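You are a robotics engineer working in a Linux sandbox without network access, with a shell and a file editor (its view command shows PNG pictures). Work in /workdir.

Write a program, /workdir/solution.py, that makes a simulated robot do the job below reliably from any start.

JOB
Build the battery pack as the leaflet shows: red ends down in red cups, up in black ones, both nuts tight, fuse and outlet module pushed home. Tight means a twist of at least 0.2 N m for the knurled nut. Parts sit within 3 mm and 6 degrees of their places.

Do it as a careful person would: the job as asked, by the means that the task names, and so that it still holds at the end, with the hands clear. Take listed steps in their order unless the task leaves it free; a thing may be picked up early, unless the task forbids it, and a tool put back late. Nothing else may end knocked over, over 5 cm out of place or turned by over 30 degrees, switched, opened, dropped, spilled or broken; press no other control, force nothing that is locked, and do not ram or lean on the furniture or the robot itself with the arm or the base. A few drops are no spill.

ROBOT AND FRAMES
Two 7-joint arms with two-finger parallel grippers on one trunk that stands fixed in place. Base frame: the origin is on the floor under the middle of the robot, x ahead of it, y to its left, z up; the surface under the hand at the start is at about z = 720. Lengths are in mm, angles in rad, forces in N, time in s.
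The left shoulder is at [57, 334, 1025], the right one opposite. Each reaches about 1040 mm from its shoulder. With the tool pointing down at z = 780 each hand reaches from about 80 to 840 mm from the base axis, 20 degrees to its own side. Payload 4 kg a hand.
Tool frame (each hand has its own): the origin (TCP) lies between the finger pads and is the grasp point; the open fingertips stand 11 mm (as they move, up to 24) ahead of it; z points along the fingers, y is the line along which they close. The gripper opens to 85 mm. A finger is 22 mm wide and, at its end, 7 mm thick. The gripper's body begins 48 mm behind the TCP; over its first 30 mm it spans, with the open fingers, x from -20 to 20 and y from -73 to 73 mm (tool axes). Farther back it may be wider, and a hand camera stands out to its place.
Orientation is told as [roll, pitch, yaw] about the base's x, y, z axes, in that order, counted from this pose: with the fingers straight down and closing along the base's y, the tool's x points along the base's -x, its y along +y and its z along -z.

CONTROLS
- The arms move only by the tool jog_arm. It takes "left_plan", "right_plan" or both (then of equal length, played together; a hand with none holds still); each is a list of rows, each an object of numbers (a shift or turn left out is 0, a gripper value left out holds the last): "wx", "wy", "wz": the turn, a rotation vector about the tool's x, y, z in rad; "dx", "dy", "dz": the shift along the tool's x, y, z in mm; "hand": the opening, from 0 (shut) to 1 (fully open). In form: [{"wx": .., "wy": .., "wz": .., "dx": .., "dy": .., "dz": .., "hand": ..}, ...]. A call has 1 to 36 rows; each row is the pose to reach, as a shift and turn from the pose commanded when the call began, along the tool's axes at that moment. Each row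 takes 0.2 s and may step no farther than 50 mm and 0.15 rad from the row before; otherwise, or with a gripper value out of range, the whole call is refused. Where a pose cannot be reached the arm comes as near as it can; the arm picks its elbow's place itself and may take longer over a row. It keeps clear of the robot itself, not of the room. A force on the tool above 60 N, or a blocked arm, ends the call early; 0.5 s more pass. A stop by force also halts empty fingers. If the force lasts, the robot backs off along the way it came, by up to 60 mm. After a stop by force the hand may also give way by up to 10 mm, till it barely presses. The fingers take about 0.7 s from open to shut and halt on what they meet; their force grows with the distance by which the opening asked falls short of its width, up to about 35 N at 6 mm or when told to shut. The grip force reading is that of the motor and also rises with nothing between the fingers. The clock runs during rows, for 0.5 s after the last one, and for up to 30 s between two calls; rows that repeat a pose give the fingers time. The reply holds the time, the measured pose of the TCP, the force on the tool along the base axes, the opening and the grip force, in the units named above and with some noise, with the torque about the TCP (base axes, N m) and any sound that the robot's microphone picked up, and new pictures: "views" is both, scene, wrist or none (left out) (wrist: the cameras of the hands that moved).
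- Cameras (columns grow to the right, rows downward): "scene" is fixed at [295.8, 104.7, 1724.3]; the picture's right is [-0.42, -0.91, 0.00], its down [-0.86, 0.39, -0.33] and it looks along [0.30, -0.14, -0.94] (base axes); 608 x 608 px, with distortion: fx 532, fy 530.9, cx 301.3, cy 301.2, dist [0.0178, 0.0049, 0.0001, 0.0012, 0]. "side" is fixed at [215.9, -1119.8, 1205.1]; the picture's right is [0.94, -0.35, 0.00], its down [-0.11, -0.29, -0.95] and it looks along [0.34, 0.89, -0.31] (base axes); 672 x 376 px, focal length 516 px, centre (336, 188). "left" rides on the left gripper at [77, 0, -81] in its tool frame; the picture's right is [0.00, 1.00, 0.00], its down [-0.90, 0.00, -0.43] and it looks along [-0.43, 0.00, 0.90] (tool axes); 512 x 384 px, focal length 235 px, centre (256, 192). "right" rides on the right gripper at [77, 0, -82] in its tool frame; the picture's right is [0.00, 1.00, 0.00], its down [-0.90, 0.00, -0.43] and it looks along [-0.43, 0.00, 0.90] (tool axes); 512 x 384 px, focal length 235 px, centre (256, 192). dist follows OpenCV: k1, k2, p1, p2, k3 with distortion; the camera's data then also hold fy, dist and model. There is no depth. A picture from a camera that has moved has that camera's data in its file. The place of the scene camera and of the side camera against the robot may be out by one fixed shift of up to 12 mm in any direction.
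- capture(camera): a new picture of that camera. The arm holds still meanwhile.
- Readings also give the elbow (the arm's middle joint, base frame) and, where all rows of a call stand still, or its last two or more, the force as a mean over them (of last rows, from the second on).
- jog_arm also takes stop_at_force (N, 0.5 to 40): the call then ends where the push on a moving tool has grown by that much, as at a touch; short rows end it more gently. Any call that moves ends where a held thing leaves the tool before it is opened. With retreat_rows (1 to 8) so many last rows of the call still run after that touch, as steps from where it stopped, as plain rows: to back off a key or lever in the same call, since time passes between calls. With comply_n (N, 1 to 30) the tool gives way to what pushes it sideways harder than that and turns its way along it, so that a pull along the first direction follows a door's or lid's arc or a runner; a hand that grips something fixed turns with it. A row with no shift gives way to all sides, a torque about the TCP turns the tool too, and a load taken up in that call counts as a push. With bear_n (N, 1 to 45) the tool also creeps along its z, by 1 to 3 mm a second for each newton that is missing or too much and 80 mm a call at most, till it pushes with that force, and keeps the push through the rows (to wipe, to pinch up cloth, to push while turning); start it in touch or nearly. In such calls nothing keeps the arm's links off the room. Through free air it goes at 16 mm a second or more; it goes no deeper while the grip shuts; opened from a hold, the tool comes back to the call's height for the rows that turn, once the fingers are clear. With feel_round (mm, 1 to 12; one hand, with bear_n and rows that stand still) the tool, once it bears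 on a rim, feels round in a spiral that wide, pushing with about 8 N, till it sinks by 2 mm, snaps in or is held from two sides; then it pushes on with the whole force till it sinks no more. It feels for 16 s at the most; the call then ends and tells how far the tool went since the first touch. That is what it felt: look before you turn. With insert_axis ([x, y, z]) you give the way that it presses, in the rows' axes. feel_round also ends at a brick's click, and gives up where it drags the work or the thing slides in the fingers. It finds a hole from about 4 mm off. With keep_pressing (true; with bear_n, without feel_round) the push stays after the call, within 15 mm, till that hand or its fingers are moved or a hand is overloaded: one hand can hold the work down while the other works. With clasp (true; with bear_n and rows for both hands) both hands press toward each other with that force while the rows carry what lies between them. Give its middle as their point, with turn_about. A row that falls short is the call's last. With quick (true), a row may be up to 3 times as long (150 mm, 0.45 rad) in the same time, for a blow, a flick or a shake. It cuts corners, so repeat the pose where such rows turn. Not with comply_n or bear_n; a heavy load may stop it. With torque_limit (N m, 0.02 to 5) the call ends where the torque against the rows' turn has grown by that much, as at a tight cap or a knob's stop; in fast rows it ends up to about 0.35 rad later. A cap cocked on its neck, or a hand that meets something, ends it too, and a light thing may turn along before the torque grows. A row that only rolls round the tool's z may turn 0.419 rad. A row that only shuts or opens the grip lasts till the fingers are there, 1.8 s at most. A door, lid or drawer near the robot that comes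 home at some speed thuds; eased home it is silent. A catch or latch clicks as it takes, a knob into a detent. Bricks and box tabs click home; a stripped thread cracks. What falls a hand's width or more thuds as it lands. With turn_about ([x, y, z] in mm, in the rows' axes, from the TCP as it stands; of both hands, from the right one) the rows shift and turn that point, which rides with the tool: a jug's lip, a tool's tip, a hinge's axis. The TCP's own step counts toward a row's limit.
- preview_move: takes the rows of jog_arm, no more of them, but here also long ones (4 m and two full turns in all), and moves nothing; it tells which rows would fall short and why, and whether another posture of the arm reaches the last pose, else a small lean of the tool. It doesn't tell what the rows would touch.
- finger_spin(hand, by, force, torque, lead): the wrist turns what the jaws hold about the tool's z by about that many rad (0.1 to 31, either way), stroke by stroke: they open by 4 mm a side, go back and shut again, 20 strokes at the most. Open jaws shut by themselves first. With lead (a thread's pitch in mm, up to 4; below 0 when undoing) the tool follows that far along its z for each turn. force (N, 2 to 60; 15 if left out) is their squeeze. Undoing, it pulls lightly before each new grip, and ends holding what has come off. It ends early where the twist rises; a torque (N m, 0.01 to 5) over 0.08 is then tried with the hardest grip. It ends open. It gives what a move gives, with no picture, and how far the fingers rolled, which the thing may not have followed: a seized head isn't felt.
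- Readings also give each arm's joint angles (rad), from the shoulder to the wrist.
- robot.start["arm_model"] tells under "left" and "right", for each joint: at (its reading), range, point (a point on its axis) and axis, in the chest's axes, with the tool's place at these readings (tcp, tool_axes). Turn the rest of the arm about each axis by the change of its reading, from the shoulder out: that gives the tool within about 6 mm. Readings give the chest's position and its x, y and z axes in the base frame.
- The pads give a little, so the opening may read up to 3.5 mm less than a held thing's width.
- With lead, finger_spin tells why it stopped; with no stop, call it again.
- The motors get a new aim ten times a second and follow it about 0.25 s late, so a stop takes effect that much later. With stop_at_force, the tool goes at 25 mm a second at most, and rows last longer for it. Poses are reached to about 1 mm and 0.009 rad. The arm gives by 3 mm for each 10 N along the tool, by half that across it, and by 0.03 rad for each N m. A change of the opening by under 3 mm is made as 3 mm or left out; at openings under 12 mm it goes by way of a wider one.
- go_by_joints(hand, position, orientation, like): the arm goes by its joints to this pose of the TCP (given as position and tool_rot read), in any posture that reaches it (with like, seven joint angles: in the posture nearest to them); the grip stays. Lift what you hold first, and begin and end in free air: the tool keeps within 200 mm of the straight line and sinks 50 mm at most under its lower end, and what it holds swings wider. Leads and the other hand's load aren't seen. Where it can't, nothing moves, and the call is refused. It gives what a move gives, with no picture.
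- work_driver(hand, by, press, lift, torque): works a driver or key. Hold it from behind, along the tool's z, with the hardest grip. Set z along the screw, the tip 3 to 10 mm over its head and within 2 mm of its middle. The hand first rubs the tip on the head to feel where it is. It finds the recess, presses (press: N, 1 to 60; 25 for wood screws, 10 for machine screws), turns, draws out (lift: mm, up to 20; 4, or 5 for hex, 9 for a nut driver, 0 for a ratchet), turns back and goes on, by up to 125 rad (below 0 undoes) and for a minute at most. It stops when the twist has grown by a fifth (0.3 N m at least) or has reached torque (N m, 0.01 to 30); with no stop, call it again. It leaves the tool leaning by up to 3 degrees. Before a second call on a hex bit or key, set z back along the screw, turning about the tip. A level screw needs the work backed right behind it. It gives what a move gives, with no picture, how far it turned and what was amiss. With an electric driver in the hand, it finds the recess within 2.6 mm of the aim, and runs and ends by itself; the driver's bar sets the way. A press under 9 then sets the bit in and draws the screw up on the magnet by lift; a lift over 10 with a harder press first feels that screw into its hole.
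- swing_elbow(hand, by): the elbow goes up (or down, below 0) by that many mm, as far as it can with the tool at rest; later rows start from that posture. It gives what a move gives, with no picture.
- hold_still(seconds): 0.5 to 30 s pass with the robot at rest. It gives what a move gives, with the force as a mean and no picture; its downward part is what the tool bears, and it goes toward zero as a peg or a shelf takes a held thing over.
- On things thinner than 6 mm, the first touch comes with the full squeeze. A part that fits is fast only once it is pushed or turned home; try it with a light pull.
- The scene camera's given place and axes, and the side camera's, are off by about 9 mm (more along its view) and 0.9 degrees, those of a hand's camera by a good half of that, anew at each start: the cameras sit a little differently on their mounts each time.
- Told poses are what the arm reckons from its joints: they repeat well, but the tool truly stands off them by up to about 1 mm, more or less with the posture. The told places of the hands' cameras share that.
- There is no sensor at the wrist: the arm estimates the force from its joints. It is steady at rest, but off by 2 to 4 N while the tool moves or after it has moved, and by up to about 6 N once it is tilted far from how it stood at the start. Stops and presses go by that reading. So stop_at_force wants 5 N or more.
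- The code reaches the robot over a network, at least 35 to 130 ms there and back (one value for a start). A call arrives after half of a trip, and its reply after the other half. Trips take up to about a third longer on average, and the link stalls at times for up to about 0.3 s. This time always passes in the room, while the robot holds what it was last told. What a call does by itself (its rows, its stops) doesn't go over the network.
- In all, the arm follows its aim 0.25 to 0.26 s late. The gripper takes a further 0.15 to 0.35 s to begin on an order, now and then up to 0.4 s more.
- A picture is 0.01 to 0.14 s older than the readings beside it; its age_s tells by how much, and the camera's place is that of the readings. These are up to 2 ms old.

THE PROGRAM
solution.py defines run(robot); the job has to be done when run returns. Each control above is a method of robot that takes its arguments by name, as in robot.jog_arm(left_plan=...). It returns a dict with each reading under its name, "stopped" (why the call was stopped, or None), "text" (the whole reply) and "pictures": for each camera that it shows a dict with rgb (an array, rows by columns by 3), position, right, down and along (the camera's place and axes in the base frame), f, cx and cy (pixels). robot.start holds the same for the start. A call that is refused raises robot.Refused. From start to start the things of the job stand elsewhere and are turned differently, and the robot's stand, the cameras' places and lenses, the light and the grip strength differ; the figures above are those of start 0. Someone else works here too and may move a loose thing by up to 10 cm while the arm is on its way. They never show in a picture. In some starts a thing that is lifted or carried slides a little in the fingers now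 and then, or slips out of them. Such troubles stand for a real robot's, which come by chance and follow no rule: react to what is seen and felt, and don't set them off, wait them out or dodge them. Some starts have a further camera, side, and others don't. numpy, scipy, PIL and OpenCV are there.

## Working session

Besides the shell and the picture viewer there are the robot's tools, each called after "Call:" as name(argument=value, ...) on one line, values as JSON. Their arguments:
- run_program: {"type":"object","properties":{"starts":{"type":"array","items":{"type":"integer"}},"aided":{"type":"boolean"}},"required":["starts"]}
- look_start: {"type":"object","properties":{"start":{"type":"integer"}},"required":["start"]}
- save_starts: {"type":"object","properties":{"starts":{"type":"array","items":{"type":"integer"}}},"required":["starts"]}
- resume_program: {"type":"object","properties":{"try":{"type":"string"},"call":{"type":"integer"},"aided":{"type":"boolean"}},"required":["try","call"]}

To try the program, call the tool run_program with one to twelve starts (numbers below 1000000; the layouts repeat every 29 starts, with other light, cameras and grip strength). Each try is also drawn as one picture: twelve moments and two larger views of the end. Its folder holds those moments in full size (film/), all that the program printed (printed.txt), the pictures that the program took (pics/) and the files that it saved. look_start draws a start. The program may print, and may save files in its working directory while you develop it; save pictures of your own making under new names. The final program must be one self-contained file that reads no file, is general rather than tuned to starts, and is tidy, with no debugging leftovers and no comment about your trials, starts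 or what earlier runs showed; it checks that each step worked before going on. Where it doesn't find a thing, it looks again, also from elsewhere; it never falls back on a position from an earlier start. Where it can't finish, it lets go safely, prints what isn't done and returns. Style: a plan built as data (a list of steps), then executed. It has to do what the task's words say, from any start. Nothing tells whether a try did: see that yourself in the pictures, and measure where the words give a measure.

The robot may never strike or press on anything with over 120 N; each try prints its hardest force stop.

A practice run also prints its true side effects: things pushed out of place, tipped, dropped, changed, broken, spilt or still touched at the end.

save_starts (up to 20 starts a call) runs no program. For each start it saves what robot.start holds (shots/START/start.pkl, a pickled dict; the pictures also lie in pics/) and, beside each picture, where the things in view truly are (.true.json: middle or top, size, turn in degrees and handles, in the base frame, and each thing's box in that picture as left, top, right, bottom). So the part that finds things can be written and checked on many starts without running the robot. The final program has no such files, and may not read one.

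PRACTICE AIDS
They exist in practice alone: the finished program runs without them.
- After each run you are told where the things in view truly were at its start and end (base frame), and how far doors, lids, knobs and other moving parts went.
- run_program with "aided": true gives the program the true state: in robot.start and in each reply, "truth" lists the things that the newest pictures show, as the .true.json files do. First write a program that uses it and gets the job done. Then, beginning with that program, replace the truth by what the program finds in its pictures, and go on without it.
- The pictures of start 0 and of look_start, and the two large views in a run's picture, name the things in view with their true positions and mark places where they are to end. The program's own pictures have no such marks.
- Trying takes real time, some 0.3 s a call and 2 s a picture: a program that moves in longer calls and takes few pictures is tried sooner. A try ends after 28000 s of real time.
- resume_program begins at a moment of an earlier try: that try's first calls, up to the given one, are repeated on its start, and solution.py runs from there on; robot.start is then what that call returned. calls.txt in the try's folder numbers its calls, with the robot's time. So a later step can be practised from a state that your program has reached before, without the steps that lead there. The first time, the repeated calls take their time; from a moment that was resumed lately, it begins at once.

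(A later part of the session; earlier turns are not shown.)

```bash
cd /workdir; cat src/35_search.py src/40_scene.py | cut -c1-170
```

```text
TUMBLES = 40000


def traces_of(thing, views, others=None, count=5):
    """The thing's traces in the views that show it best."""
    middle = thing.middle
    views = sorted((v for v in views if (middle - v.frame[:3, 3]) @ v.frame[:3, 2] > 20),
                   key=lambda v: norm(middle - v.frame[:3, 3]) * (1 if v.shows(v.project(middle[None]))[0] else 3))
    traces = []
    for view in views:
        trace = Trace(view, thing, others)
        if len(trace.rows) >= 12 and trace.share > 0.1:
            traces.append(trace)
        if len(traces) == count:
            break
    return traces


def climb(thing, traces, trials):
    """Applies that one of some motions which the traces rate highest."""
    thing.pose = trials[sum(trace.weight * trace.rate(trials) for trace in traces).argmax()] @ thing.pose


def merit(scores):
    """One figure for edge and colour agreement."""
    return float(scores[0] * (0.4 + 0.6 * scores[1]))


class Volume:
    """A block of space in voxels: how well each agrees with each colour, over all views that show it.

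    Pixels that the `known` solids account for count less. `floor` gives the height of the floor under points.
    """

    def __init__(self, views, low, high, step, known=(), floor=None):
        spans = [np.arange(a, b + 1e-6, step) for a, b in zip(low, high)]
        self.low, self.step, self.size = np.array(low, float), step, np.array([len(span) for span in spans])
        self.values = np.zeros((len(COLOURS), self.size.prod()), np.uint8)
        backdrops = [view.backdrop(known) for view in views]
        for cells in batches(np.arange(self.size.prod()), 50000):
            points = self.points(cells).astype(np.float32)
            if floor:
                mat, wood = self.mean(views, backdrops, points, [COLOURS.index("mat"), COLOURS.index("wood")])
                filled = mat + wood * (floor(points) == TABLE_HEIGHT) < 0.85 * 255
                cells, points = cells[filled], points[filled]
            self.values[1:, cells] = self.mean(views, backdrops, points, range(1, len(COLOURS))) + 0.5

    def points(self, cells):
        return self.low + self.step * np.transpose(np.unravel_index(cells, self.size))

    @staticmethod
    def mean(views, backdrops, points, colours):
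        total, weights = np.zeros((len(colours), len(points)), np.float32), np.full(len(points), 0.3, np.float32)
        for view, (depth, explained) in zip(views, backdrops):
            into = inv(view.frame).astype(np.float32)
            local = points @ into[:3, :3].T + into[:3, 3]
            pixels = local[:, :2] * (view.focal / np.maximum(local[:, 2:], 5)) + view.centre.astype(np.float32)
            seen = np.flatnonzero(sample(depth, pixels, cv2.INTER_NEAREST) > np.abs(local[:, 2]))
            local, (column, row) = local[seen], pixels[seen].round().astype(int).T
            weight, old = np.minimum(300 ** 2 / np.einsum("ij,ij->i", local, local), 1.5), explained[row, column]
            weights[seen] += weight * (1 - 0.6 * old)
            agrees = view.colours.reshape(len(COLOURS), -1)[np.ix_(colours, row * view.size[0] + column)]
            total[:, seen] += weight * (1 - 0.9 * old) * agrees
        return total / weights

    def at(self, points, colours):
        """The agreement with some colours at some points, from 0 to 1."""
        cells = ((points - self.low) * np.float32(1 / self.step) + 0.5).astype(np.int32).clip(0, self.size - 1)
        return self.values[colours, cells @ [self.size[1:].prod(), self.size[2], 1]] / np.float32(255)

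    def lookup(self, seeds, offsets, colours):
        """Mean agreement with the colours at some offsets from each of the seed points."""
        return np.concatenate([self.at(some[:, None] + offsets, colours).mean(1) for some in batches(seeds, 5000)])

    def guesses(self, shape, places, floor=None):
        """Likely poses of a shape, in groups for up to so many places. `floor` gives the height under points."""
        main, stride = shape.main_colour, 2 if shape.radius > 60 else 1
        coloured = np.flatnonzero(ndimage.maximum_filter(self.values[main].reshape(self.size), 3) > 0.3 * 255)
        coloured = coloured[(np.array(np.unravel_index(coloured, self.size))[:2] % stride == 0).all(0)]
        found = []
        for rest in shape.rests:
            lying = shape.resting(rest, 0, 0, 0, 0)
            skin = carried(lying, shape.skin)
            core = np.random.default_rng(0).permutation(np.flatnonzero(skin[:, 5] > -0.5))[:int(30 + shape.radius)]
            anchor, colours = skin[core, :3].mean(0), shape.skin_colour[core]
            inner = skin[core, :3] - 1.5 * skin[core, 3:] - anchor
            outer = halo(apply(lying, shape.hull), 1.5 + 1.5 * self.step, anchor[2]) - anchor
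            points = self.points(coloured)
            if floor:
                rises = floor(points) + anchor[2] - points[:, 2]
                points = (points + np.outer(rises, Z))[np.abs(rises) <= self.step / 2]
            for yaw in shape.yaws(rest, np.clip(np.degrees(stride * self.step / shape.radius), 1.5, 15)):
                spin = turn(Z, yaw)
                best = np.argsort(-self.lookup(points, apply(spin, inner[:14]), colours[:14]))[:50 * places]
                scores = (self.lookup(points[best], apply(spin, inner), colours)
                          - 0.7 * self.lookup(points[best], apply(spin, outer), main))
                start = spin @ pose(-anchor) @ lying
                found += [(score, point, start) for score, point in zip(scores, points[best]) if score > 0.1]
        return distinct(shape, found, places)

    def rate(self, shape, middles, axes):
        """How well each pose of a shape has its colours on its upper side, and lacks the main one round about."""
        skin, outward = (np.einsum("nij,mj->nmi", axes, rows, optimize=True)
                         for rows in (shape.skin[shape.probes, :3] - shape.middle, shape.skin[shape.probes, 3:]))
        skin += middles[:, None]
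        upper, sideways = outward[..., 2] > -0.5, np.abs(outward[..., 2]) < 0.7
        inner = self.at(skin - 1.5 * outward, shape.skin_colour[shape.probes]) * upper
        outer = self.at(skin + (1.5 + 1.5 * self.step) * outward, shape.main_colour) * sideways
        return inner.sum(1) / (upper.sum(1) + 1) - 0.7 * outer.sum(1) / (sideways.sum(1) + 1)

    def tumbled(self, shape, places):
        """Likely poses of a shape in any attitude, in groups as before: the best of many at random, each made better."""
        rng, seeds = np.random.default_rng(0), np.flatnonzero(self.values[shape.main_colour] > 0.35 * 255)
        if not len(seeds):
            return []
        rests = np.array(shape.rests)[rng.integers(len(shape.rests), size=TUMBLES), :3, :3]
        spins = Rotation.from_rotvec(np.outer(rng.uniform(0, 2 * np.pi, TUMBLES), Z)).as_matrix()
        tips = Rotation.from_rotvec(rng.normal(size=(TUMBLES, 3)) * rng.uniform(0, 0.7, (TUMBLES, 1))).as_matrix()
        axes, anchors = tips @ spins @ rests, rng.choice(shape.skin[shape.skin_colour == shape.main_colour], TUMBLES)
        anchors = np.einsum("nij,nj->ni", axes, anchors[:, :3] - 1.5 * anchors[:, 3:] - shape.middle)
        middles = self.points(rng.choice(seeds, TUMBLES)) - anchors
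        best = np.argsort(-np.concatenate([self.rate(shape, middles[i], axes[i]) for i in batches(np.arange(TUMBLES), 5000)]))
        kinds = np.c_[middles[best] // max(12, shape.radius / 3), (2 * axes[best, 2]).round()]
        best = best[np.sort(np.unique(kinds, axis=0, return_index=True)[1])[:300]]
        middles, axes, scores = middles[best], axes[best], np.zeros(len(best))
        for scale in np.geomspace(6, 1, 120):
            shifts, turns = scale * rng.normal(size=(2, len(best), 3)) * (rng.random((2, len(best), 1)) < 0.7)
            trials = middles + shifts, Rotation.from_rotvec(turns / shape.radius).as_matrix() @ axes
            new = self.rate(shape, *trials)
            better = new > scores
            middles[better], axes[better], scores[better] = trials[0][better], trials[1][better], new[better]
        found = [(score, middle, pose(axes=attitude) @ pose(-shape.middle))
                 for score, middle, attitude in zip(scores, middles, axes) if score > 0.1]
        turns = [pose(axes=axes) for axes in Rotation.random(40, rng).as_matrix() if shape.radius < 30]
        return [group[:8] + [group[0] @ about(shape.middle, way) for way in turns] for group in distinct(shape, found, places)]


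def halo(points, margin, height):
    """Points round the outline that some points have from above, `margin` outside it."""
    rays = circle(1, 0, 2 * np.pi / 24)[:, :3]
    outline = np.vstack([points[(points @ ray).argmax()] + margin * ray for ray in rays])
    outline = np.vstack([outline, outline[:1]])
    run = np.r_[0, np.cumsum(norm(np.diff(outline[:, :2], axis=0), axis=1))]
    at = spaced(0, run[-1], run[-1] / 32)
    return np.c_[np.interp(at, run, outline[:, 0]), np.interp(at, run, outline[:, 1]), 0 * at + height]


def mismatch(shape, A, B):
    """The angle between two orientations of a shape, leaving out the turns that its symmetry hides."""
    if shape.fold == ROUND:
        return angle(A[:3, 2], B[:3, 2])
    relative = A[:3, :3].T @ B[:3, :3]
    trace = max(np.trace(relative), relative[2, 2] - relative[0, 0] - relative[1, 1] if shape.fold == 2 else -1)
    return float(np.degrees(np.arccos(np.clip((trace - 1) / 2, -1, 1))))


def distinct(shape, found, places, ways=4):
    """Sorts scored guesses into places, and keeps for each the best few turns of each way of lying."""
    groups, apart = [], max(14.0, 0.6 * np.sort(shape.high - shape.low)[1])
    for score, point, start in sorted(found, key=lambda guess: -guess[0])[:8000]:
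        group = next((g for g in groups if abs(g[1][0] - point[0]) < apart and abs(g[1][1] - point[1]) < apart), None)
        if group is None and len(groups) < places:
            groups.append((score, point, [pose(point) @ start]))
        elif group and score > 0.5 * group[0]:
            alike = [other for other in group[2] if other[2, :3] @ start[2, :3] > 0.9]
            if len(alike) < ways and all(mismatch(shape, start, other) > 35 for other in alike):
                group[2].append(pose(point) @ start)
    return [poses for _, _, poses in groups]


# ---------------------------------------------------------------------------
# The scene: where everything is, as far as the pictures have shown it.
# ---------------------------------------------------------------------------

LEAFLET = Shape("leaflet", [box(1, 0, 2, 420, 0, 297, "white")], step=20)
LARGE_PARTS = (BASE, HOLDER, BOARD)
COLOURED_PARTS = (CELL,) * 8 + (RED_LINK, BLUE_LINK, BLACK_LINK, FUSE)
PALE_PARTS = (SLEEVE, SLEEVE, NUT, NUT, OUTLET)
PARTS = LARGE_PARTS + COLOURED_PARTS + PALE_PARTS
STAND_HEIGHT = 8.0
CREDIBLE, SURE = 0.4, 0.5
HALF_TURNS = [turn(axis, 180) for axis in (X, Y, Z)]
QUARTER_TURNS = [pose(axes=axes) for axes in Rotation.create_group("O").as_matrix()]
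VIEW_ERROR = np.array([0.6, 0.6, 0.4, 0.04, 0.04, 0.04])
FLAT, LOOSE, PLAY = (4, 4, 0, 0, 0, 10), (4, 4, 4, 6, 6, 10), (0.25, 0.25, 0.1, 0.1, 0.1, 0.15)
GRIPPED, SLID = (0.4, 0.5, 0.25, 0.3, 0.6, 0.4), (2, 0.5, 2, 0.3, 3, 0.4)
OFFERED, ARM_TO_ARM = (1.5, 1.5, 1.5, 0.4, 0.4, 0.4), (0.8, 0.8, 0.8, 0.1, 0.1, 0.1)


def sight_fingers(mount, views):
    """Shifts a camera on its mount until the hand's pads lie where its pictures show them."""
    traces = [Trace(view, Thing(pad_outlines(view.opening)), carried_along=True) for view in views]
    for spans in ((either_way(12, 1.5), either_way(12, 1), either_way(24, 1.5)), (either_way(2, 0.5),) * 3):
        trials = motions(np.eye(4), *spans, [0], [0], [0])
        scores = sum(trace.rate(trace.view.tool @ trials @ inv(trace.view.tool)) for trace in traces[:2])
        mount.pose = inv(trials[scores.argmax()]) @ mount.pose
    adjust(traces, [Freedom([mount], mount.pose, [5, 5, 5, 0.05, 0.05, 0.05])], [2, 1.5])
    for view in views:
        view.cover_hand()
    return traces


def fit(thing, views, others, flat):
    """Fits a guess to the views, `flat` on its floor or in any attitude. Returns its merit, and notes its evidence."""
    shape, thing.evidence = thing.shape, 0.0
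    traces = traces_of(thing, views, others, 4)
    if not traces:
        return 0.0
    near, swing = either_way(3, 1.5), np.degrees(2 / shape.radius) * np.arange(-2, 3)
    climb(thing, traces, motions(pose(thing.middle), either_way(10, 2.5), either_way(10, 2.5), [0], [0], [0], [0]))
    upright = shape.fold == ROUND and abs(thing.pose[2, 2]) > 0.95
    climb(thing, traces, motions(pose(thing.middle), near, near, [0] if flat else near, [0], [0], [0] if upright else swing))
    if not flat:
        climb(thing, traces, motions(pose(thing.middle), [0], [0], near, 1.5 * swing, 1.5 * swing, [0]))
    freedom = Freedom([thing], pose(thing.middle), FLAT if flat else LOOSE)
    adjust(traces, [freedom], [3, 2, 2])
    traces = traces_of(thing, views, others, 4)
    adjust(traces, [freedom], [1.5])
    score = merit(agreement(traces))
    thing.evidence = (score - CREDIBLE / 2) * sum(len(trace.rows) for trace in traces)
    return score * (len(traces) > 1 or flat)


class Scene:
    """The mat, the leaflet and the parts whose places are known."""

    def __init__(self):
        self.mat, self.fixtures, self.things, self.pack = None, [], [], []
        self.first_views, self.first_solids = [], []

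    def solids(self, *but):
        return self.fixtures + [solid for thing in self.things if thing not in but for solid in thing.solids]

    @property
    def loose(self):
        return [thing for thing in self.things if thing not in self.pack]

    def one(self, shape):
        return next((thing for thing in self.things if thing.shape is shape), None)

    def over_pack(self, thing):
        """Whether a thing lies on the pack, or leans over its base."""
        hull = apply(inv(self.pack[0].pose) @ thing.pose, thing.shape.hull)
        return (np.abs(hull[:, :2]) < BASE.high[:2] - 3).all(1).any()

    def floor(self, points):
        """The height of the mat or the table under some points. On the robot's side, both end together."""
        local = apply(inv(self.mat.pose), points)[..., :2]
        return TABLE_HEIGHT * (local[..., 0] > MAT.low[0] - 4) + MAT_THICKNESS * (np.abs(local) < MAT.high[:2] + 4).all(-1)

    @staticmethod
    def find_mat(views):
        for guess, *_ in Volume(views, (400, -700, 732), (950, 700, 732), 6).guesses(MAT, 1):
            mat = Thing(MAT, shift(z=TABLE_HEIGHT - guess[2, 3]) @ guess @ turn(Z, 0 if guess[0, 0] > 0 else 180))
            for across, along, swing in ((18, 0, 3), (0, 210, 0), (9, 9, 1.5), (0, 120, 0), (6, 6, 1)):
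                traces = traces_of(mat, views, None, len(views))
                climb(mat, traces, motions(
                    mat.pose, either_way(across, 3), either_way(along, 3), [0], [0], [0], either_way(swing, 0.5)))
            return mat
        return None
< truncated lines 263-265 >
...back from its foot behind the mat."""
        edge, middle = self.mat.middle[0] + MAT.high[0], self.mat.middle[1]
        volume = Volume(views, (edge + 10, middle - 550, 720.5), (edge + 320, middle + 550, 720.5), 2.5)
        for foot, *_ in volume.guesses(LEAFLET_FOOT, 1):
            foot = foot @ turn(Z, 0 if foot[0, 0] > 0 else 180) @ shift(-4)
            leaflet = Thing(LEAFLET, foot @ turn(Y, 22))
            traces = traces_of(leaflet, views, None, 10)
            for spans in ((4, 0, 9, 1), (0, 40, 6, 0), (3, 4, 3, 0.5)):
                ahead, along, lean, swing = map(either_way, spans, (1, 2, 1.5, 0.5))
                climb(leaflet, traces, motions(foot, ahead, along, [0], [0], lean, swing))
            adjust(traces, [Freedom([leaflet], foot, [3, 10, 0, 0, 5, 1])], [5, 4, 3, 2])
            levels = np.r_[0:40:4, 40:301:13]
            return moved(leaflet.pose, [box(10, 0, 20, 424, low, high) for low, high in zip(levels, levels[1:])])
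        return []

    def calibrate(self, views, pad_traces, rounds):
        """Fits the errors of the views, the things and, given traces of the pads, the cameras' mounts to one another.

        Each round is a reach in pixels and the share of its usual error that a view may have.
        """
        traces = [trace for thing in [self.mat] + self.things for trace in traces_of(
            thing, views, Solids(self.solids(thing)[len(self.fixtures):]), 12 if thing.shape.radius > 60 else 4)]
        mounts = {trace.view.mount for trace in pad_traces}
        freedoms = [Freedom([mount], mount.pose, [3, 3, 3, 0.6, 0.6, 0.6]) for mount in mounts]
        groups = [[thing] for thing in [self.mat] + self.loose] + [self.pack] * bool(self.pack)
        freedoms += [Freedom(group, pose(group[0].middle), LOOSE if group[0].askew else FLAT) for group in groups]
        for reach, share in rounds:
            errors = [Freedom([view.error], np.eye(4), share * VIEW_ERROR, view.error.pose) for view in views]
            adjust(traces + pad_traces, freedoms + errors, [reach])

    def missing(self, shapes, held=()):
        left = list(shapes)
        for thing in self.things + list(held):
            if thing.shape in left:
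                left.remove(thing.shape)
        return left

    def detect(self, views, shapes, guesses, enough):
        """Adds those of the shapes that the views bear out well enough, and returns the others.

        Each guess is a shape, some poses for it at one place, and whether they lie flat on the floor.
        """
        others, found, wanted = Solids(self.solids()), [], list(shapes)
        for shape, group, flat in guesses:
            things = [Thing(shape, place) for place in group]
            for ways in ([],) if flat else (HALF_TURNS if shape in LARGE_PARTS else QUARTER_TURNS, [], []):
                scores = {thing: fit(thing, views, others, flat) for thing in things}
                things.sort(key=lambda thing: -scores[thing] if flat else -thing.evidence * self.could_rest(thing))
                things[5:] = [Thing(shape, things[0].pose @ about(shape.body.centres[0], way)) for way in ways]
            found.append((scores[things[0]], flat, things[0]))
        for score, flat, thing in sorted(found, key=lambda entry: -entry[0] - 0.1 * entry[1]):
            if thing.shape in wanted and score > CREDIBLE / 2:
                others, loose = Solids(self.solids()), Thing(thing.shape, thing.pose)
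                better = fit(loose, views, others, False)
                thing.askew = not flat or better > score + 0.1 and self.propped(loose)
                if thing.askew:
                    score, thing.pose = better, loose.pose
                if score > enough and self.could_rest(thing):
                    wanted.remove(thing.shape)
                    self.things.append(thing)
        return wanted

    def could_rest(self, thing):
        """Whether a thing lies on something, but keeps out of the table and the known things, save what it may plug into."""
        hull, known = apply(thing.pose, thing.shape.hull), Solids(self.solids())
        height = hull[:, 2].min() - TABLE_HEIGHT
        closed = Solids(self.solids(*self.pack) + [base.solids[0] for base in self.pack[:1]])
        room = min(height, closed.distance(hull).min(), known.distance(thing.middle[None])[0])
        return room > -4 and min(height, known.distance(hull).min()) < 3 + STAND_HEIGHT * (thing.shape in LARGE_PARTS)

    def propped(self, thing):
        """Whether it could be resting on more than one floor."""
        hull = apply(thing.pose, thing.shape.hull)
        edge = np.abs(np.abs(apply(inv(self.mat.pose), hull)[:, :2]) - MAT.high[:2]).min()
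        return edge < 3 or Solids(self.solids(thing)[1:]).distance(hull).min() < 3

    def volume(self, views, far, wide, top):
        """The space over the table in voxels, less what the first views showed there beside the parts."""
        x, y, _ = self.mat.middle
        block = (x - 182, y - wide, 723), (x + far, y + wide, top), 3.5
        volume = Volume(views, *block, self.solids()[1:], self.floor)
        if self.first_views:
            volume.values = cv2.subtract(volume.values, Volume(self.first_views, *block, self.first_solids, self.floor).values)
        return volume

    def seek(self, views, shapes):
        """Looks for shapes as they would lie flat near the mat; then for those still missing farther, higher and askew."""
        for spare, thorough in ((1, False), (10, False), (4, True)):
            if not shapes:
                break
            volume, guesses = self.volume(views, *((390, 620, 880) if thorough else (270, 480, 779))), []
            for shape in dict.fromkeys(shapes):
                places, flat = shapes.count(shape) + spare, shape not in LARGE_PARTS
                if flat or not thorough:
                    guesses += [(shape, group, flat) for group in volume.guesses(shape, places, self.floor if flat else None)]
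                if thorough:
                    guesses += [(shape, group, False) for group in volume.tumbled(shape, places)]
            shapes = self.detect(views, shapes, guesses, CREDIBLE if thorough else SURE)

    def level(self, thing):
        """Sets a thing that was fitted in any attitude flat on the mat or on a stand, if it all but lies so."""
        place = about(thing.pose[:3, 3], aligning(thing.pose[:3, 2], Z)) @ thing.pose
        for rise in self.floor(thing.middle) + np.array([0, STAND_HEIGHT]) - place[2, 3]:
            if abs(rise) < 2.5 and angle(thing.pose[:3, 2], Z) < 1.5:
                thing.pose, thing.askew = shift(z=rise) @ place, False

    def set_up(self, views):
        """Finds the mat and the leaflet. Returns the traces of the pads, by which the cameras' mounts are fitted."""
        pad_traces = [trace for mount in {view.mount for view in views}
                      for trace in sight_fingers(mount, [view for view in views if view.mount is mount])]
        self.mat = self.find_mat(views)
        if self.mat:
            self.calibrate(views, pad_traces, [(5, 0.02), (5, 0.02), (4, 0.05), (3, 0.1)])
            self.fixtures = self.mat.solids + self.find_leaflet(views)
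        return pad_traces

    def review(self, views):
        """Forgets the loose things that new views do not bear out, and finds the pack again."""
        self.calibrate(views, [], [(3, 0.4), (2, 0.5)])
        for thing in self.loose:
            if fit(thing, views, Solids(self.solids(thing)), not thing.askew) < CREDIBLE:
                self.things.remove(thing)
        if self.pack:
            base = self.pack[0]
            whole = Shape("pack", [solid for thing in self.pack for solid in moved(thing.seat, thing.shape.solids)], fold=1, step=6)
            others, found = Solids(self.solids(*self.pack)), [Thing(whole, base.pose)]
            scores = [fit(found[0], views, others, True)]
            if scores[0] < CREDIBLE:
                volume = Volume(views, base.middle - [230, 230, 53], base.middle + [230, 230, 70], 4, others.items[1:], self.floor)
                found += [Thing(whole, guess) for group in volume.guesses(whole, 2, self.floor) for guess in group]
                scores += [fit(guess, views, others, True) for guess in found[1:]]
            base.pose = found[int(np.argmax(scores))].pose
            self.tidy_pack()

    def take_in(self, views, held):
        """Builds or renews the scene from views of the whole mat. The parts in the hands are not sought."""
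        pad_traces = []
        if self.mat:
            self.review(views)
        else:
            pad_traces = self.set_up(views)
        if not self.mat:
            return
        if self.missing(LARGE_PARTS, held):
            self.seek(views, self.missing(LARGE_PARTS, held))
            self.calibrate(views, pad_traces, [(4, 0.05), (3, 0.1), (3, 0.2), (2, 0.4)])
            for thing in self.loose:
                if thing.shape in LARGE_PARTS and thing.askew:
                    self.level(thing)
                    if not thing.askew and thing.pose[2, 3] > self.floor(thing.middle) + 4:
                        self.fixtures += moved(shift(z=-STAND_HEIGHT) @ thing.pose, [box(0, 0, 50, 140, 0, 7.5, "wood")])
        if not self.pack and self.one(BASE):
            self.join(self.one(BASE), np.eye(4))
        for shapes in (COLOURED_PARTS, PALE_PARTS):
            self.seek(views, self.missing(shapes, held))
        self.calibrate(views, pad_traces, [(2, 0.4), (2, 0.5), (1.5, 0.5)])
        if not self.first_views and not self.missing(PARTS, held):
            self.first_views, self.first_solids = list(views), self.solids()[1:]

    def join(self, thing, seat):
        """Makes a thing a part of the pack, at a pose in the frame of the pack's base."""
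        thing.seat = seat
        self.pack.append(thing)

    def tidy_pack(self):
        for thing in self.pack[1:]:
            thing.pose = self.pack[0].pose @ thing.seat

    def follow(self, view, things, hiding=()):
        """Corrects the pose of some things, as one but for their play, from a new view. Returns its merit."""
        def traces():
            made = [Trace(view, thing, Solids(self.solids(thing) + list(hiding))) for thing in things]
            return [trace for trace in made if len(trace.rows) >= 10]

        self.tidy_pack()
        frame, seen = pose(np.mean([thing.middle for thing in things], 0)), traces()
        if not seen:
            return 0.0
        near, swing = either_way(6, 1.5), either_way(2, 1) * 40 / max(40, things[0].shape.radius)
        trials = motions(frame, near, near, [0], [0], [0], swing)
        scores = sum(len(trace.rows) * trace.rate(trials) for trace in seen)
        if scores.max() > 1.15 * scores[len(scores) // 2]:
            for thing in things:
                thing.pose = trials[scores.argmax()] @ thing.pose
            seen = traces()
        freedoms = [Freedom([view.error], np.eye(4), VIEW_ERROR), Freedom(things, frame, LOOSE if things[0].askew else FLAT)]
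        freedoms += [Freedom([thing], pose(thing.middle), PLAY) for thing in things[1:]]
        adjust(seen, freedoms, [3, 2, 1.5, 1.5])
        return merit(np.average([trace.agreement() for trace in seen], 0, [len(trace.rows) for trace in seen]))

    def turn_round(self, view, thing):
        """Gives a thing half a turn if a close view clearly speaks for that. Returns whether it did."""
        options, error = [], view.error.pose
        for place in [thing.pose] + [thing.pose @ about(thing.shape.middle, way) for way in HALF_TURNS]:
            thing.pose, view.error.pose = place, error
            evidence = (self.follow(view, [thing]) - 0.3) * len(Trace(view, thing, Solids(self.solids(thing))).rows)
            options.append((evidence, thing.pose) if options else (evidence + 0.15 * abs(evidence) + 2, place))
        thing.pose, view.error.pose = max(options, key=lambda option: option[0])[1], error
        return thing.pose is not options[0][1]

    def sound(self, view, thing, heights):
        """Seats a thing of the pack at that one of some heights over the base's foot which a view bears out best."""
        rises = np.array([shift(z=height - thing.seat[2, 3]) for height in heights])
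        thing.seat = rises[Trace(view, thing, Solids(self.solids(thing))).rate(rises).argmax()] @ thing.seat
        self.tidy_pack()

    def fit_load(self, views, load):
        """Fits a held part to the view of its own hand, and to any from the other hand.

        Returns a merit and a pose in the tool frame for each of two cases: it lies as it was gripped, or it has slid.
        """
        hand, opening, outside = views[0].hand, views[0].opening, views[1:]
        frame, gripped = hand @ shift(z=fingertip(opening) - 8), hand @ load.gripped
        others = Solids(self.solids() + moved(hand, gripper(opening)[:11] if outside else []))

        def traces(guess):
            for view in views:
                trace = Trace(view, guess, others)
                if len(trace.rows) >= 8:
                    yield trace

        def settle(start, spread):
            guess = Thing(load.shape, start)
            errors = [Freedom([view.error], np.eye(4), ARM_TO_ARM) for view in outside]
            adjust(list(traces(guess)), [Freedom([guess], frame, spread)] + errors, [3 if outside else 2, 1.5, 1.5])
            score = sum(merit(trace.agreement()) for trace in traces(guess)) / len(views)
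            for view in outside:
                view.error.pose = np.eye(4)
            return score, inv(hand) @ guess.pose

        spans = either_way(10, 1), [0], either_way(12, 1), [0], either_way(20, 2), [0]
        slides, trials, slid = grid(*spans) / [8, 1, 12, 1, 12, 1], motions(frame, *spans), []
        ratings = sum(trace.rate(trials) for trace in traces(Thing(load.shape, gripped))) * (1 - 0.1 * norm(slides, axis=1))
        for _ in range(6 if outside else 3):
            i = ratings.argmax()
            ratings[norm(slides - slides[i], axis=1) < 0.3] = 0
            score, place = settle(trials[i] @ gripped, SLID)
            slid.append((score - 0.05 * norm(slides[i]), place))
        return settle(gripped, GRIPPED), max(slid, key=lambda case: case[0])

    def bears_out(self, view, thing, exactly):
        """Whether a view shows a thing where it is thought to be, exactly or roughly; None where it cannot tell."""
        trace = Trace(view, thing, Solids(self.solids(thing)))
        if trace.share < 0.4 or len(trace.rows) < 15:
            return None
        edges, colours = trace.agreement()
        return bool(edges > 0.27 if exactly else merit((edges, colours)) > 0.12 or colours > 0.6)

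    def gone(self, view):
        """The loose things that a view should show well, and does not."""
        for thing in self.loose:
            local = apply(inv(view.frame), thing.middle)
            if norm(local) < 330 and local[2] > 0.7 * norm(local) and self.bears_out(view, thing, False) is False:
                yield thing
```

```bash
cd /workdir/dev; export OMP_NUM_THREADS=1 OPENBLAS_NUM_THREADS=1; while pgrep -f t33.py >/dev/null; do sleep 3; done; tail -n1 o1.txt | cut -c1-200; tail -n4 o2.txt | cut -c1-200; (python mock.py 1,17,6,8 > o3.txt 2>&1 &); timeout 400 python mock.py 2,21,14,26 > o4.txt 2>&1; cat o3.txt o4.txt
```

```text
75 cpu 31 [] [] base 0.69 blac 0.87 blue 0.87 boar 0.75 cell 0.69 fuse 0.76 hold 0.75 nut 0.83 outl 0.89 red  0.91 slee 0.78
54 cpu 31 [] [] base 0.67 blac 0.79 blue 0.91 boar 0.76 cell 0.58 fuse 0.62 hold 0.74 nut 0.75 outl 0.90 red  0.92 slee 0.85
55 cpu 35 [] [] base 0.63 blac 0.79 blue 0.89 boar 0.70 cell 0.65 fuse 0.60 hold 0.72 nut 0.70 outl 0.77 red  0.88 slee 0.72
56 cpu 34 [] [] base 0.67 blac 0.92 blue 0.91 boar 0.80 cell 0.64 fuse 0.68 hold 0.73 nut 0.85 outl 0.87 red  0.91 slee 0.83
57 cpu 38 [] [] base 0.67 blac 0.80 blue 0.84 boar 0.71 cell 0.58 fuse 0.75 hold 0.73 nut 0.76 outl 0.84 red  0.86 slee 0.84
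1 base y -91 moves 45 time 49 cell 1: Rf12(0.8) Rs12 | cell 2: Rf6(1.3) Rs6 | cell 5: Lf22(1.7) Ls22 | cell 6: Lf16(1.5) Ls16 | cell 3: Lf4(3.0) L> Rs8 | cell 4: Lf(3.9) L> Rs | cell 7: Lf(2.5) L> Rs4 | cell 8: Lf22(4.9) L> Rs | sleeve: Lf12(1.6) Ls12 | sleeve: Rf60(2.8) Rs60 | holder: Rf8(0.8) Rs8 | red li: Rf8(2.8) Rs8 | black : Rf2(1.1) Rs2 | blue l: Rf2(1.3) Rs2 | board: Rf2(1.1) Rs2 | nut 1: Rf6(3.2) Rs6 | nut 2: Rf(0.0) Rs | fuse: Rf22(13.3)[9s] Rp22[7s] Rf30 Rs60 | outlet: Rf30(9.3) R> Ls38
17 base y -91 moves 44 time 19 cell 1: Rf12(0.8) Rs12 | cell 2: Rf16(1.0) Rs16 | cell 5: Rf8(1.5) Rs8 | cell 6: Lf16(1.5) Ls16 | cell 3: Lf(2.7) L> Rs8 | cell 4: Lf(3.9) L> Rs | cell 7: Lf16(3.3) L> Rs2 | cell 8: Lf10(4.1) L> Rs | sleeve: Lf12(1.6) Ls12 | sleeve: Lf(3.3) L> Rs | holder: Rf8(0.8) Rs8 | red li: Rf8(2.3) Rs8 | black : Rf2(1.4) Rs2 | blue l: Rf2(1.2) Rs2 | board: Rf2(1.1) Rs2 | nut 1: Rf6(3.2) Rs6 | nut 2: Rf(0.8) Rs | fuse: Rf52(11.6) R> Ls16 | outlet: Rf(0.5) Rs
6 base y -191 moves 41 time 19 cell 1: Rf12(0.8) Rs12 | cell 2: Rf16(0.9) Rs16 | cell 5: Rf12(1.1) Rs12 | cell 6: Rf22(1.3) Rs22 | cell 3: Lf22(3.3) L> Rs | cell 4: Lf(3.9) L> Rs | cell 7: Rf42(3.3) Rs38 | cell 8: Lf(3.9) L> Rs | sleeve: Rf6(1.2) Rs6 | sleeve: Rf45(2.8) Rs45 | holder: Rf(0.4) Rs | red li: Rf(1.0) Rs | black : Rf(1.0) Rs | blue l: Rf2(1.5) Rs2 | board: Rf(0.9) Rs | nut 1: Rf(0.3) Rs | nut 2: Rf(0.1) Rs | fuse: Rf45(6.4) Rs45 | outlet: Rf(0.3) Rs
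2 base y -40 moves 46 time 37 cell 1: Lf12(1.4) Ls12 | cell 2: Lf6(0.9) Ls6 | cell 5: Lf16(1.0) Ls16 | cell 6: Lf12(0.8) Ls12 | cell 3: Lf(3.0) L> Rs12 | cell 4: Lf(4.1) L> Rs4 | cell 7: Lf12(4.1) L> Rs8 | cell 8: Lf38(5.9) L> Rs | sleeve: Lf8(1.3) Ls8 | sleeve: Rf60(2.8) Rs60 | holder: Rf16(1.1) Rs16 | red li: Rf16(2.8) Rs16 | black : Rf2(1.6) Rs2 | blue l: Rf8(2.4) Rs8 | board: Rf8(1.5) Rs8 | nut 1: Lf4(2.4) Ls4 | nut 2: Rf13(5.2) Rp12 Rf Rs | fuse: Rf(8.5) R> Ls22 | outlet: Rf22(6.9) R> Ls30
21 base y -91 moves 47 time 24 cell 1: Rf12(0.8) Rs12 | cell 2: Rf16(1.7) Rs16 | cell 5: Lf22(1.7) Ls22 | cell 6: Lf16(1.5) Ls16 | cell 3: Lf(2.7) L> Rs8 | cell 4: Lf(3.9) L> Rs | cell 7: Lf16(3.3) L> Rs2 | cell 8: Rf27(7.4) R> Ls16 | sleeve: Lf12(1.5) Ls12 | sleeve: Rf12(2.0) Rs12 | holder: Rf8(0.8) Rs8 | red li: Rf8(2.0) Rs8 | black : Rf2(1.4) Rs2 | blue l: Rf8(5.8) Rp8 Rf2 Rs2 | board: Rf2(1.1) Rs2 | nut 1: Rf6(3.2) Rs6 | nut 2: Rf45(7.2) Rp45 Rf Rs | fuse: Rf(10.2) R> Ls30 | outlet: Rf(0.5) Rs
14 base y -91 moves 44 time 21 cell 1: Rf12(0.9) Rs12 | cell 2: Rf22(1.5) Rs22 | cell 5: Rf22(1.6) Rs22 | cell 6: Lf16(1.5) Ls16 | cell 3: Lf12(3.3) L> Rs8 | cell 4: Lf(3.9) L> Rs | cell 7: Lf(2.5) L> Rs2 | cell 8: Lf(3.9) L> Rs | sleeve: Lf16(1.7) Ls16 | sleeve: Lf(3.4) L> Rs | holder: Rf8(0.8) Rs8 | red li: Rf8(2.3) Rs8 | black : Rf2(1.4) Rs2 | blue l: Rf2(1.6) Rs2 | board: Rf2(1.1) Rs2 | nut 1: Rf6(3.2) Rs6 | nut 2: Rf(0.1) Rs | fuse: Rf(9.4) R> Ls30 | outlet: Rf(0.5) Rs
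26 base y -40 moves 43 time 20 cell 1: Rf22(1.3) Rs22 | cell 2: Lf6(0.9) Ls6 | cell 5: Lf16(1.0) Ls16 | cell 6: Lf12(0.8) Ls12 | cell 3: Lf(3.0) L> Rs12 | cell 4: Lf(4.1) L> Rs4 | cell 7: Lf(2.8) L> Rs4 | cell 8: Lf22(5.0) L> Rs | sleeve: Lf8(1.4) Ls8 | sleeve: Lf(3.5) L> Rs4 | holder: Rf16(1.1) Rs16 | red li: Rf8(4.3) Rs8 | black : Rf4(4.4) Rs4 | blue l: Rf8(2.4) Rs8 | board: Rf8(1.5) Rs8 | nut 1: Lf4(2.4) Ls4 | nut 2: Rf(0.2) Rs | fuse: Rf30(6.5) Rs60 | outlet: Rf6(0.9) Rs6
```

```bash
cd /workdir; cp -r src dev/bak/src_2200; python dev/build.py -
```

```text
(no output)
```

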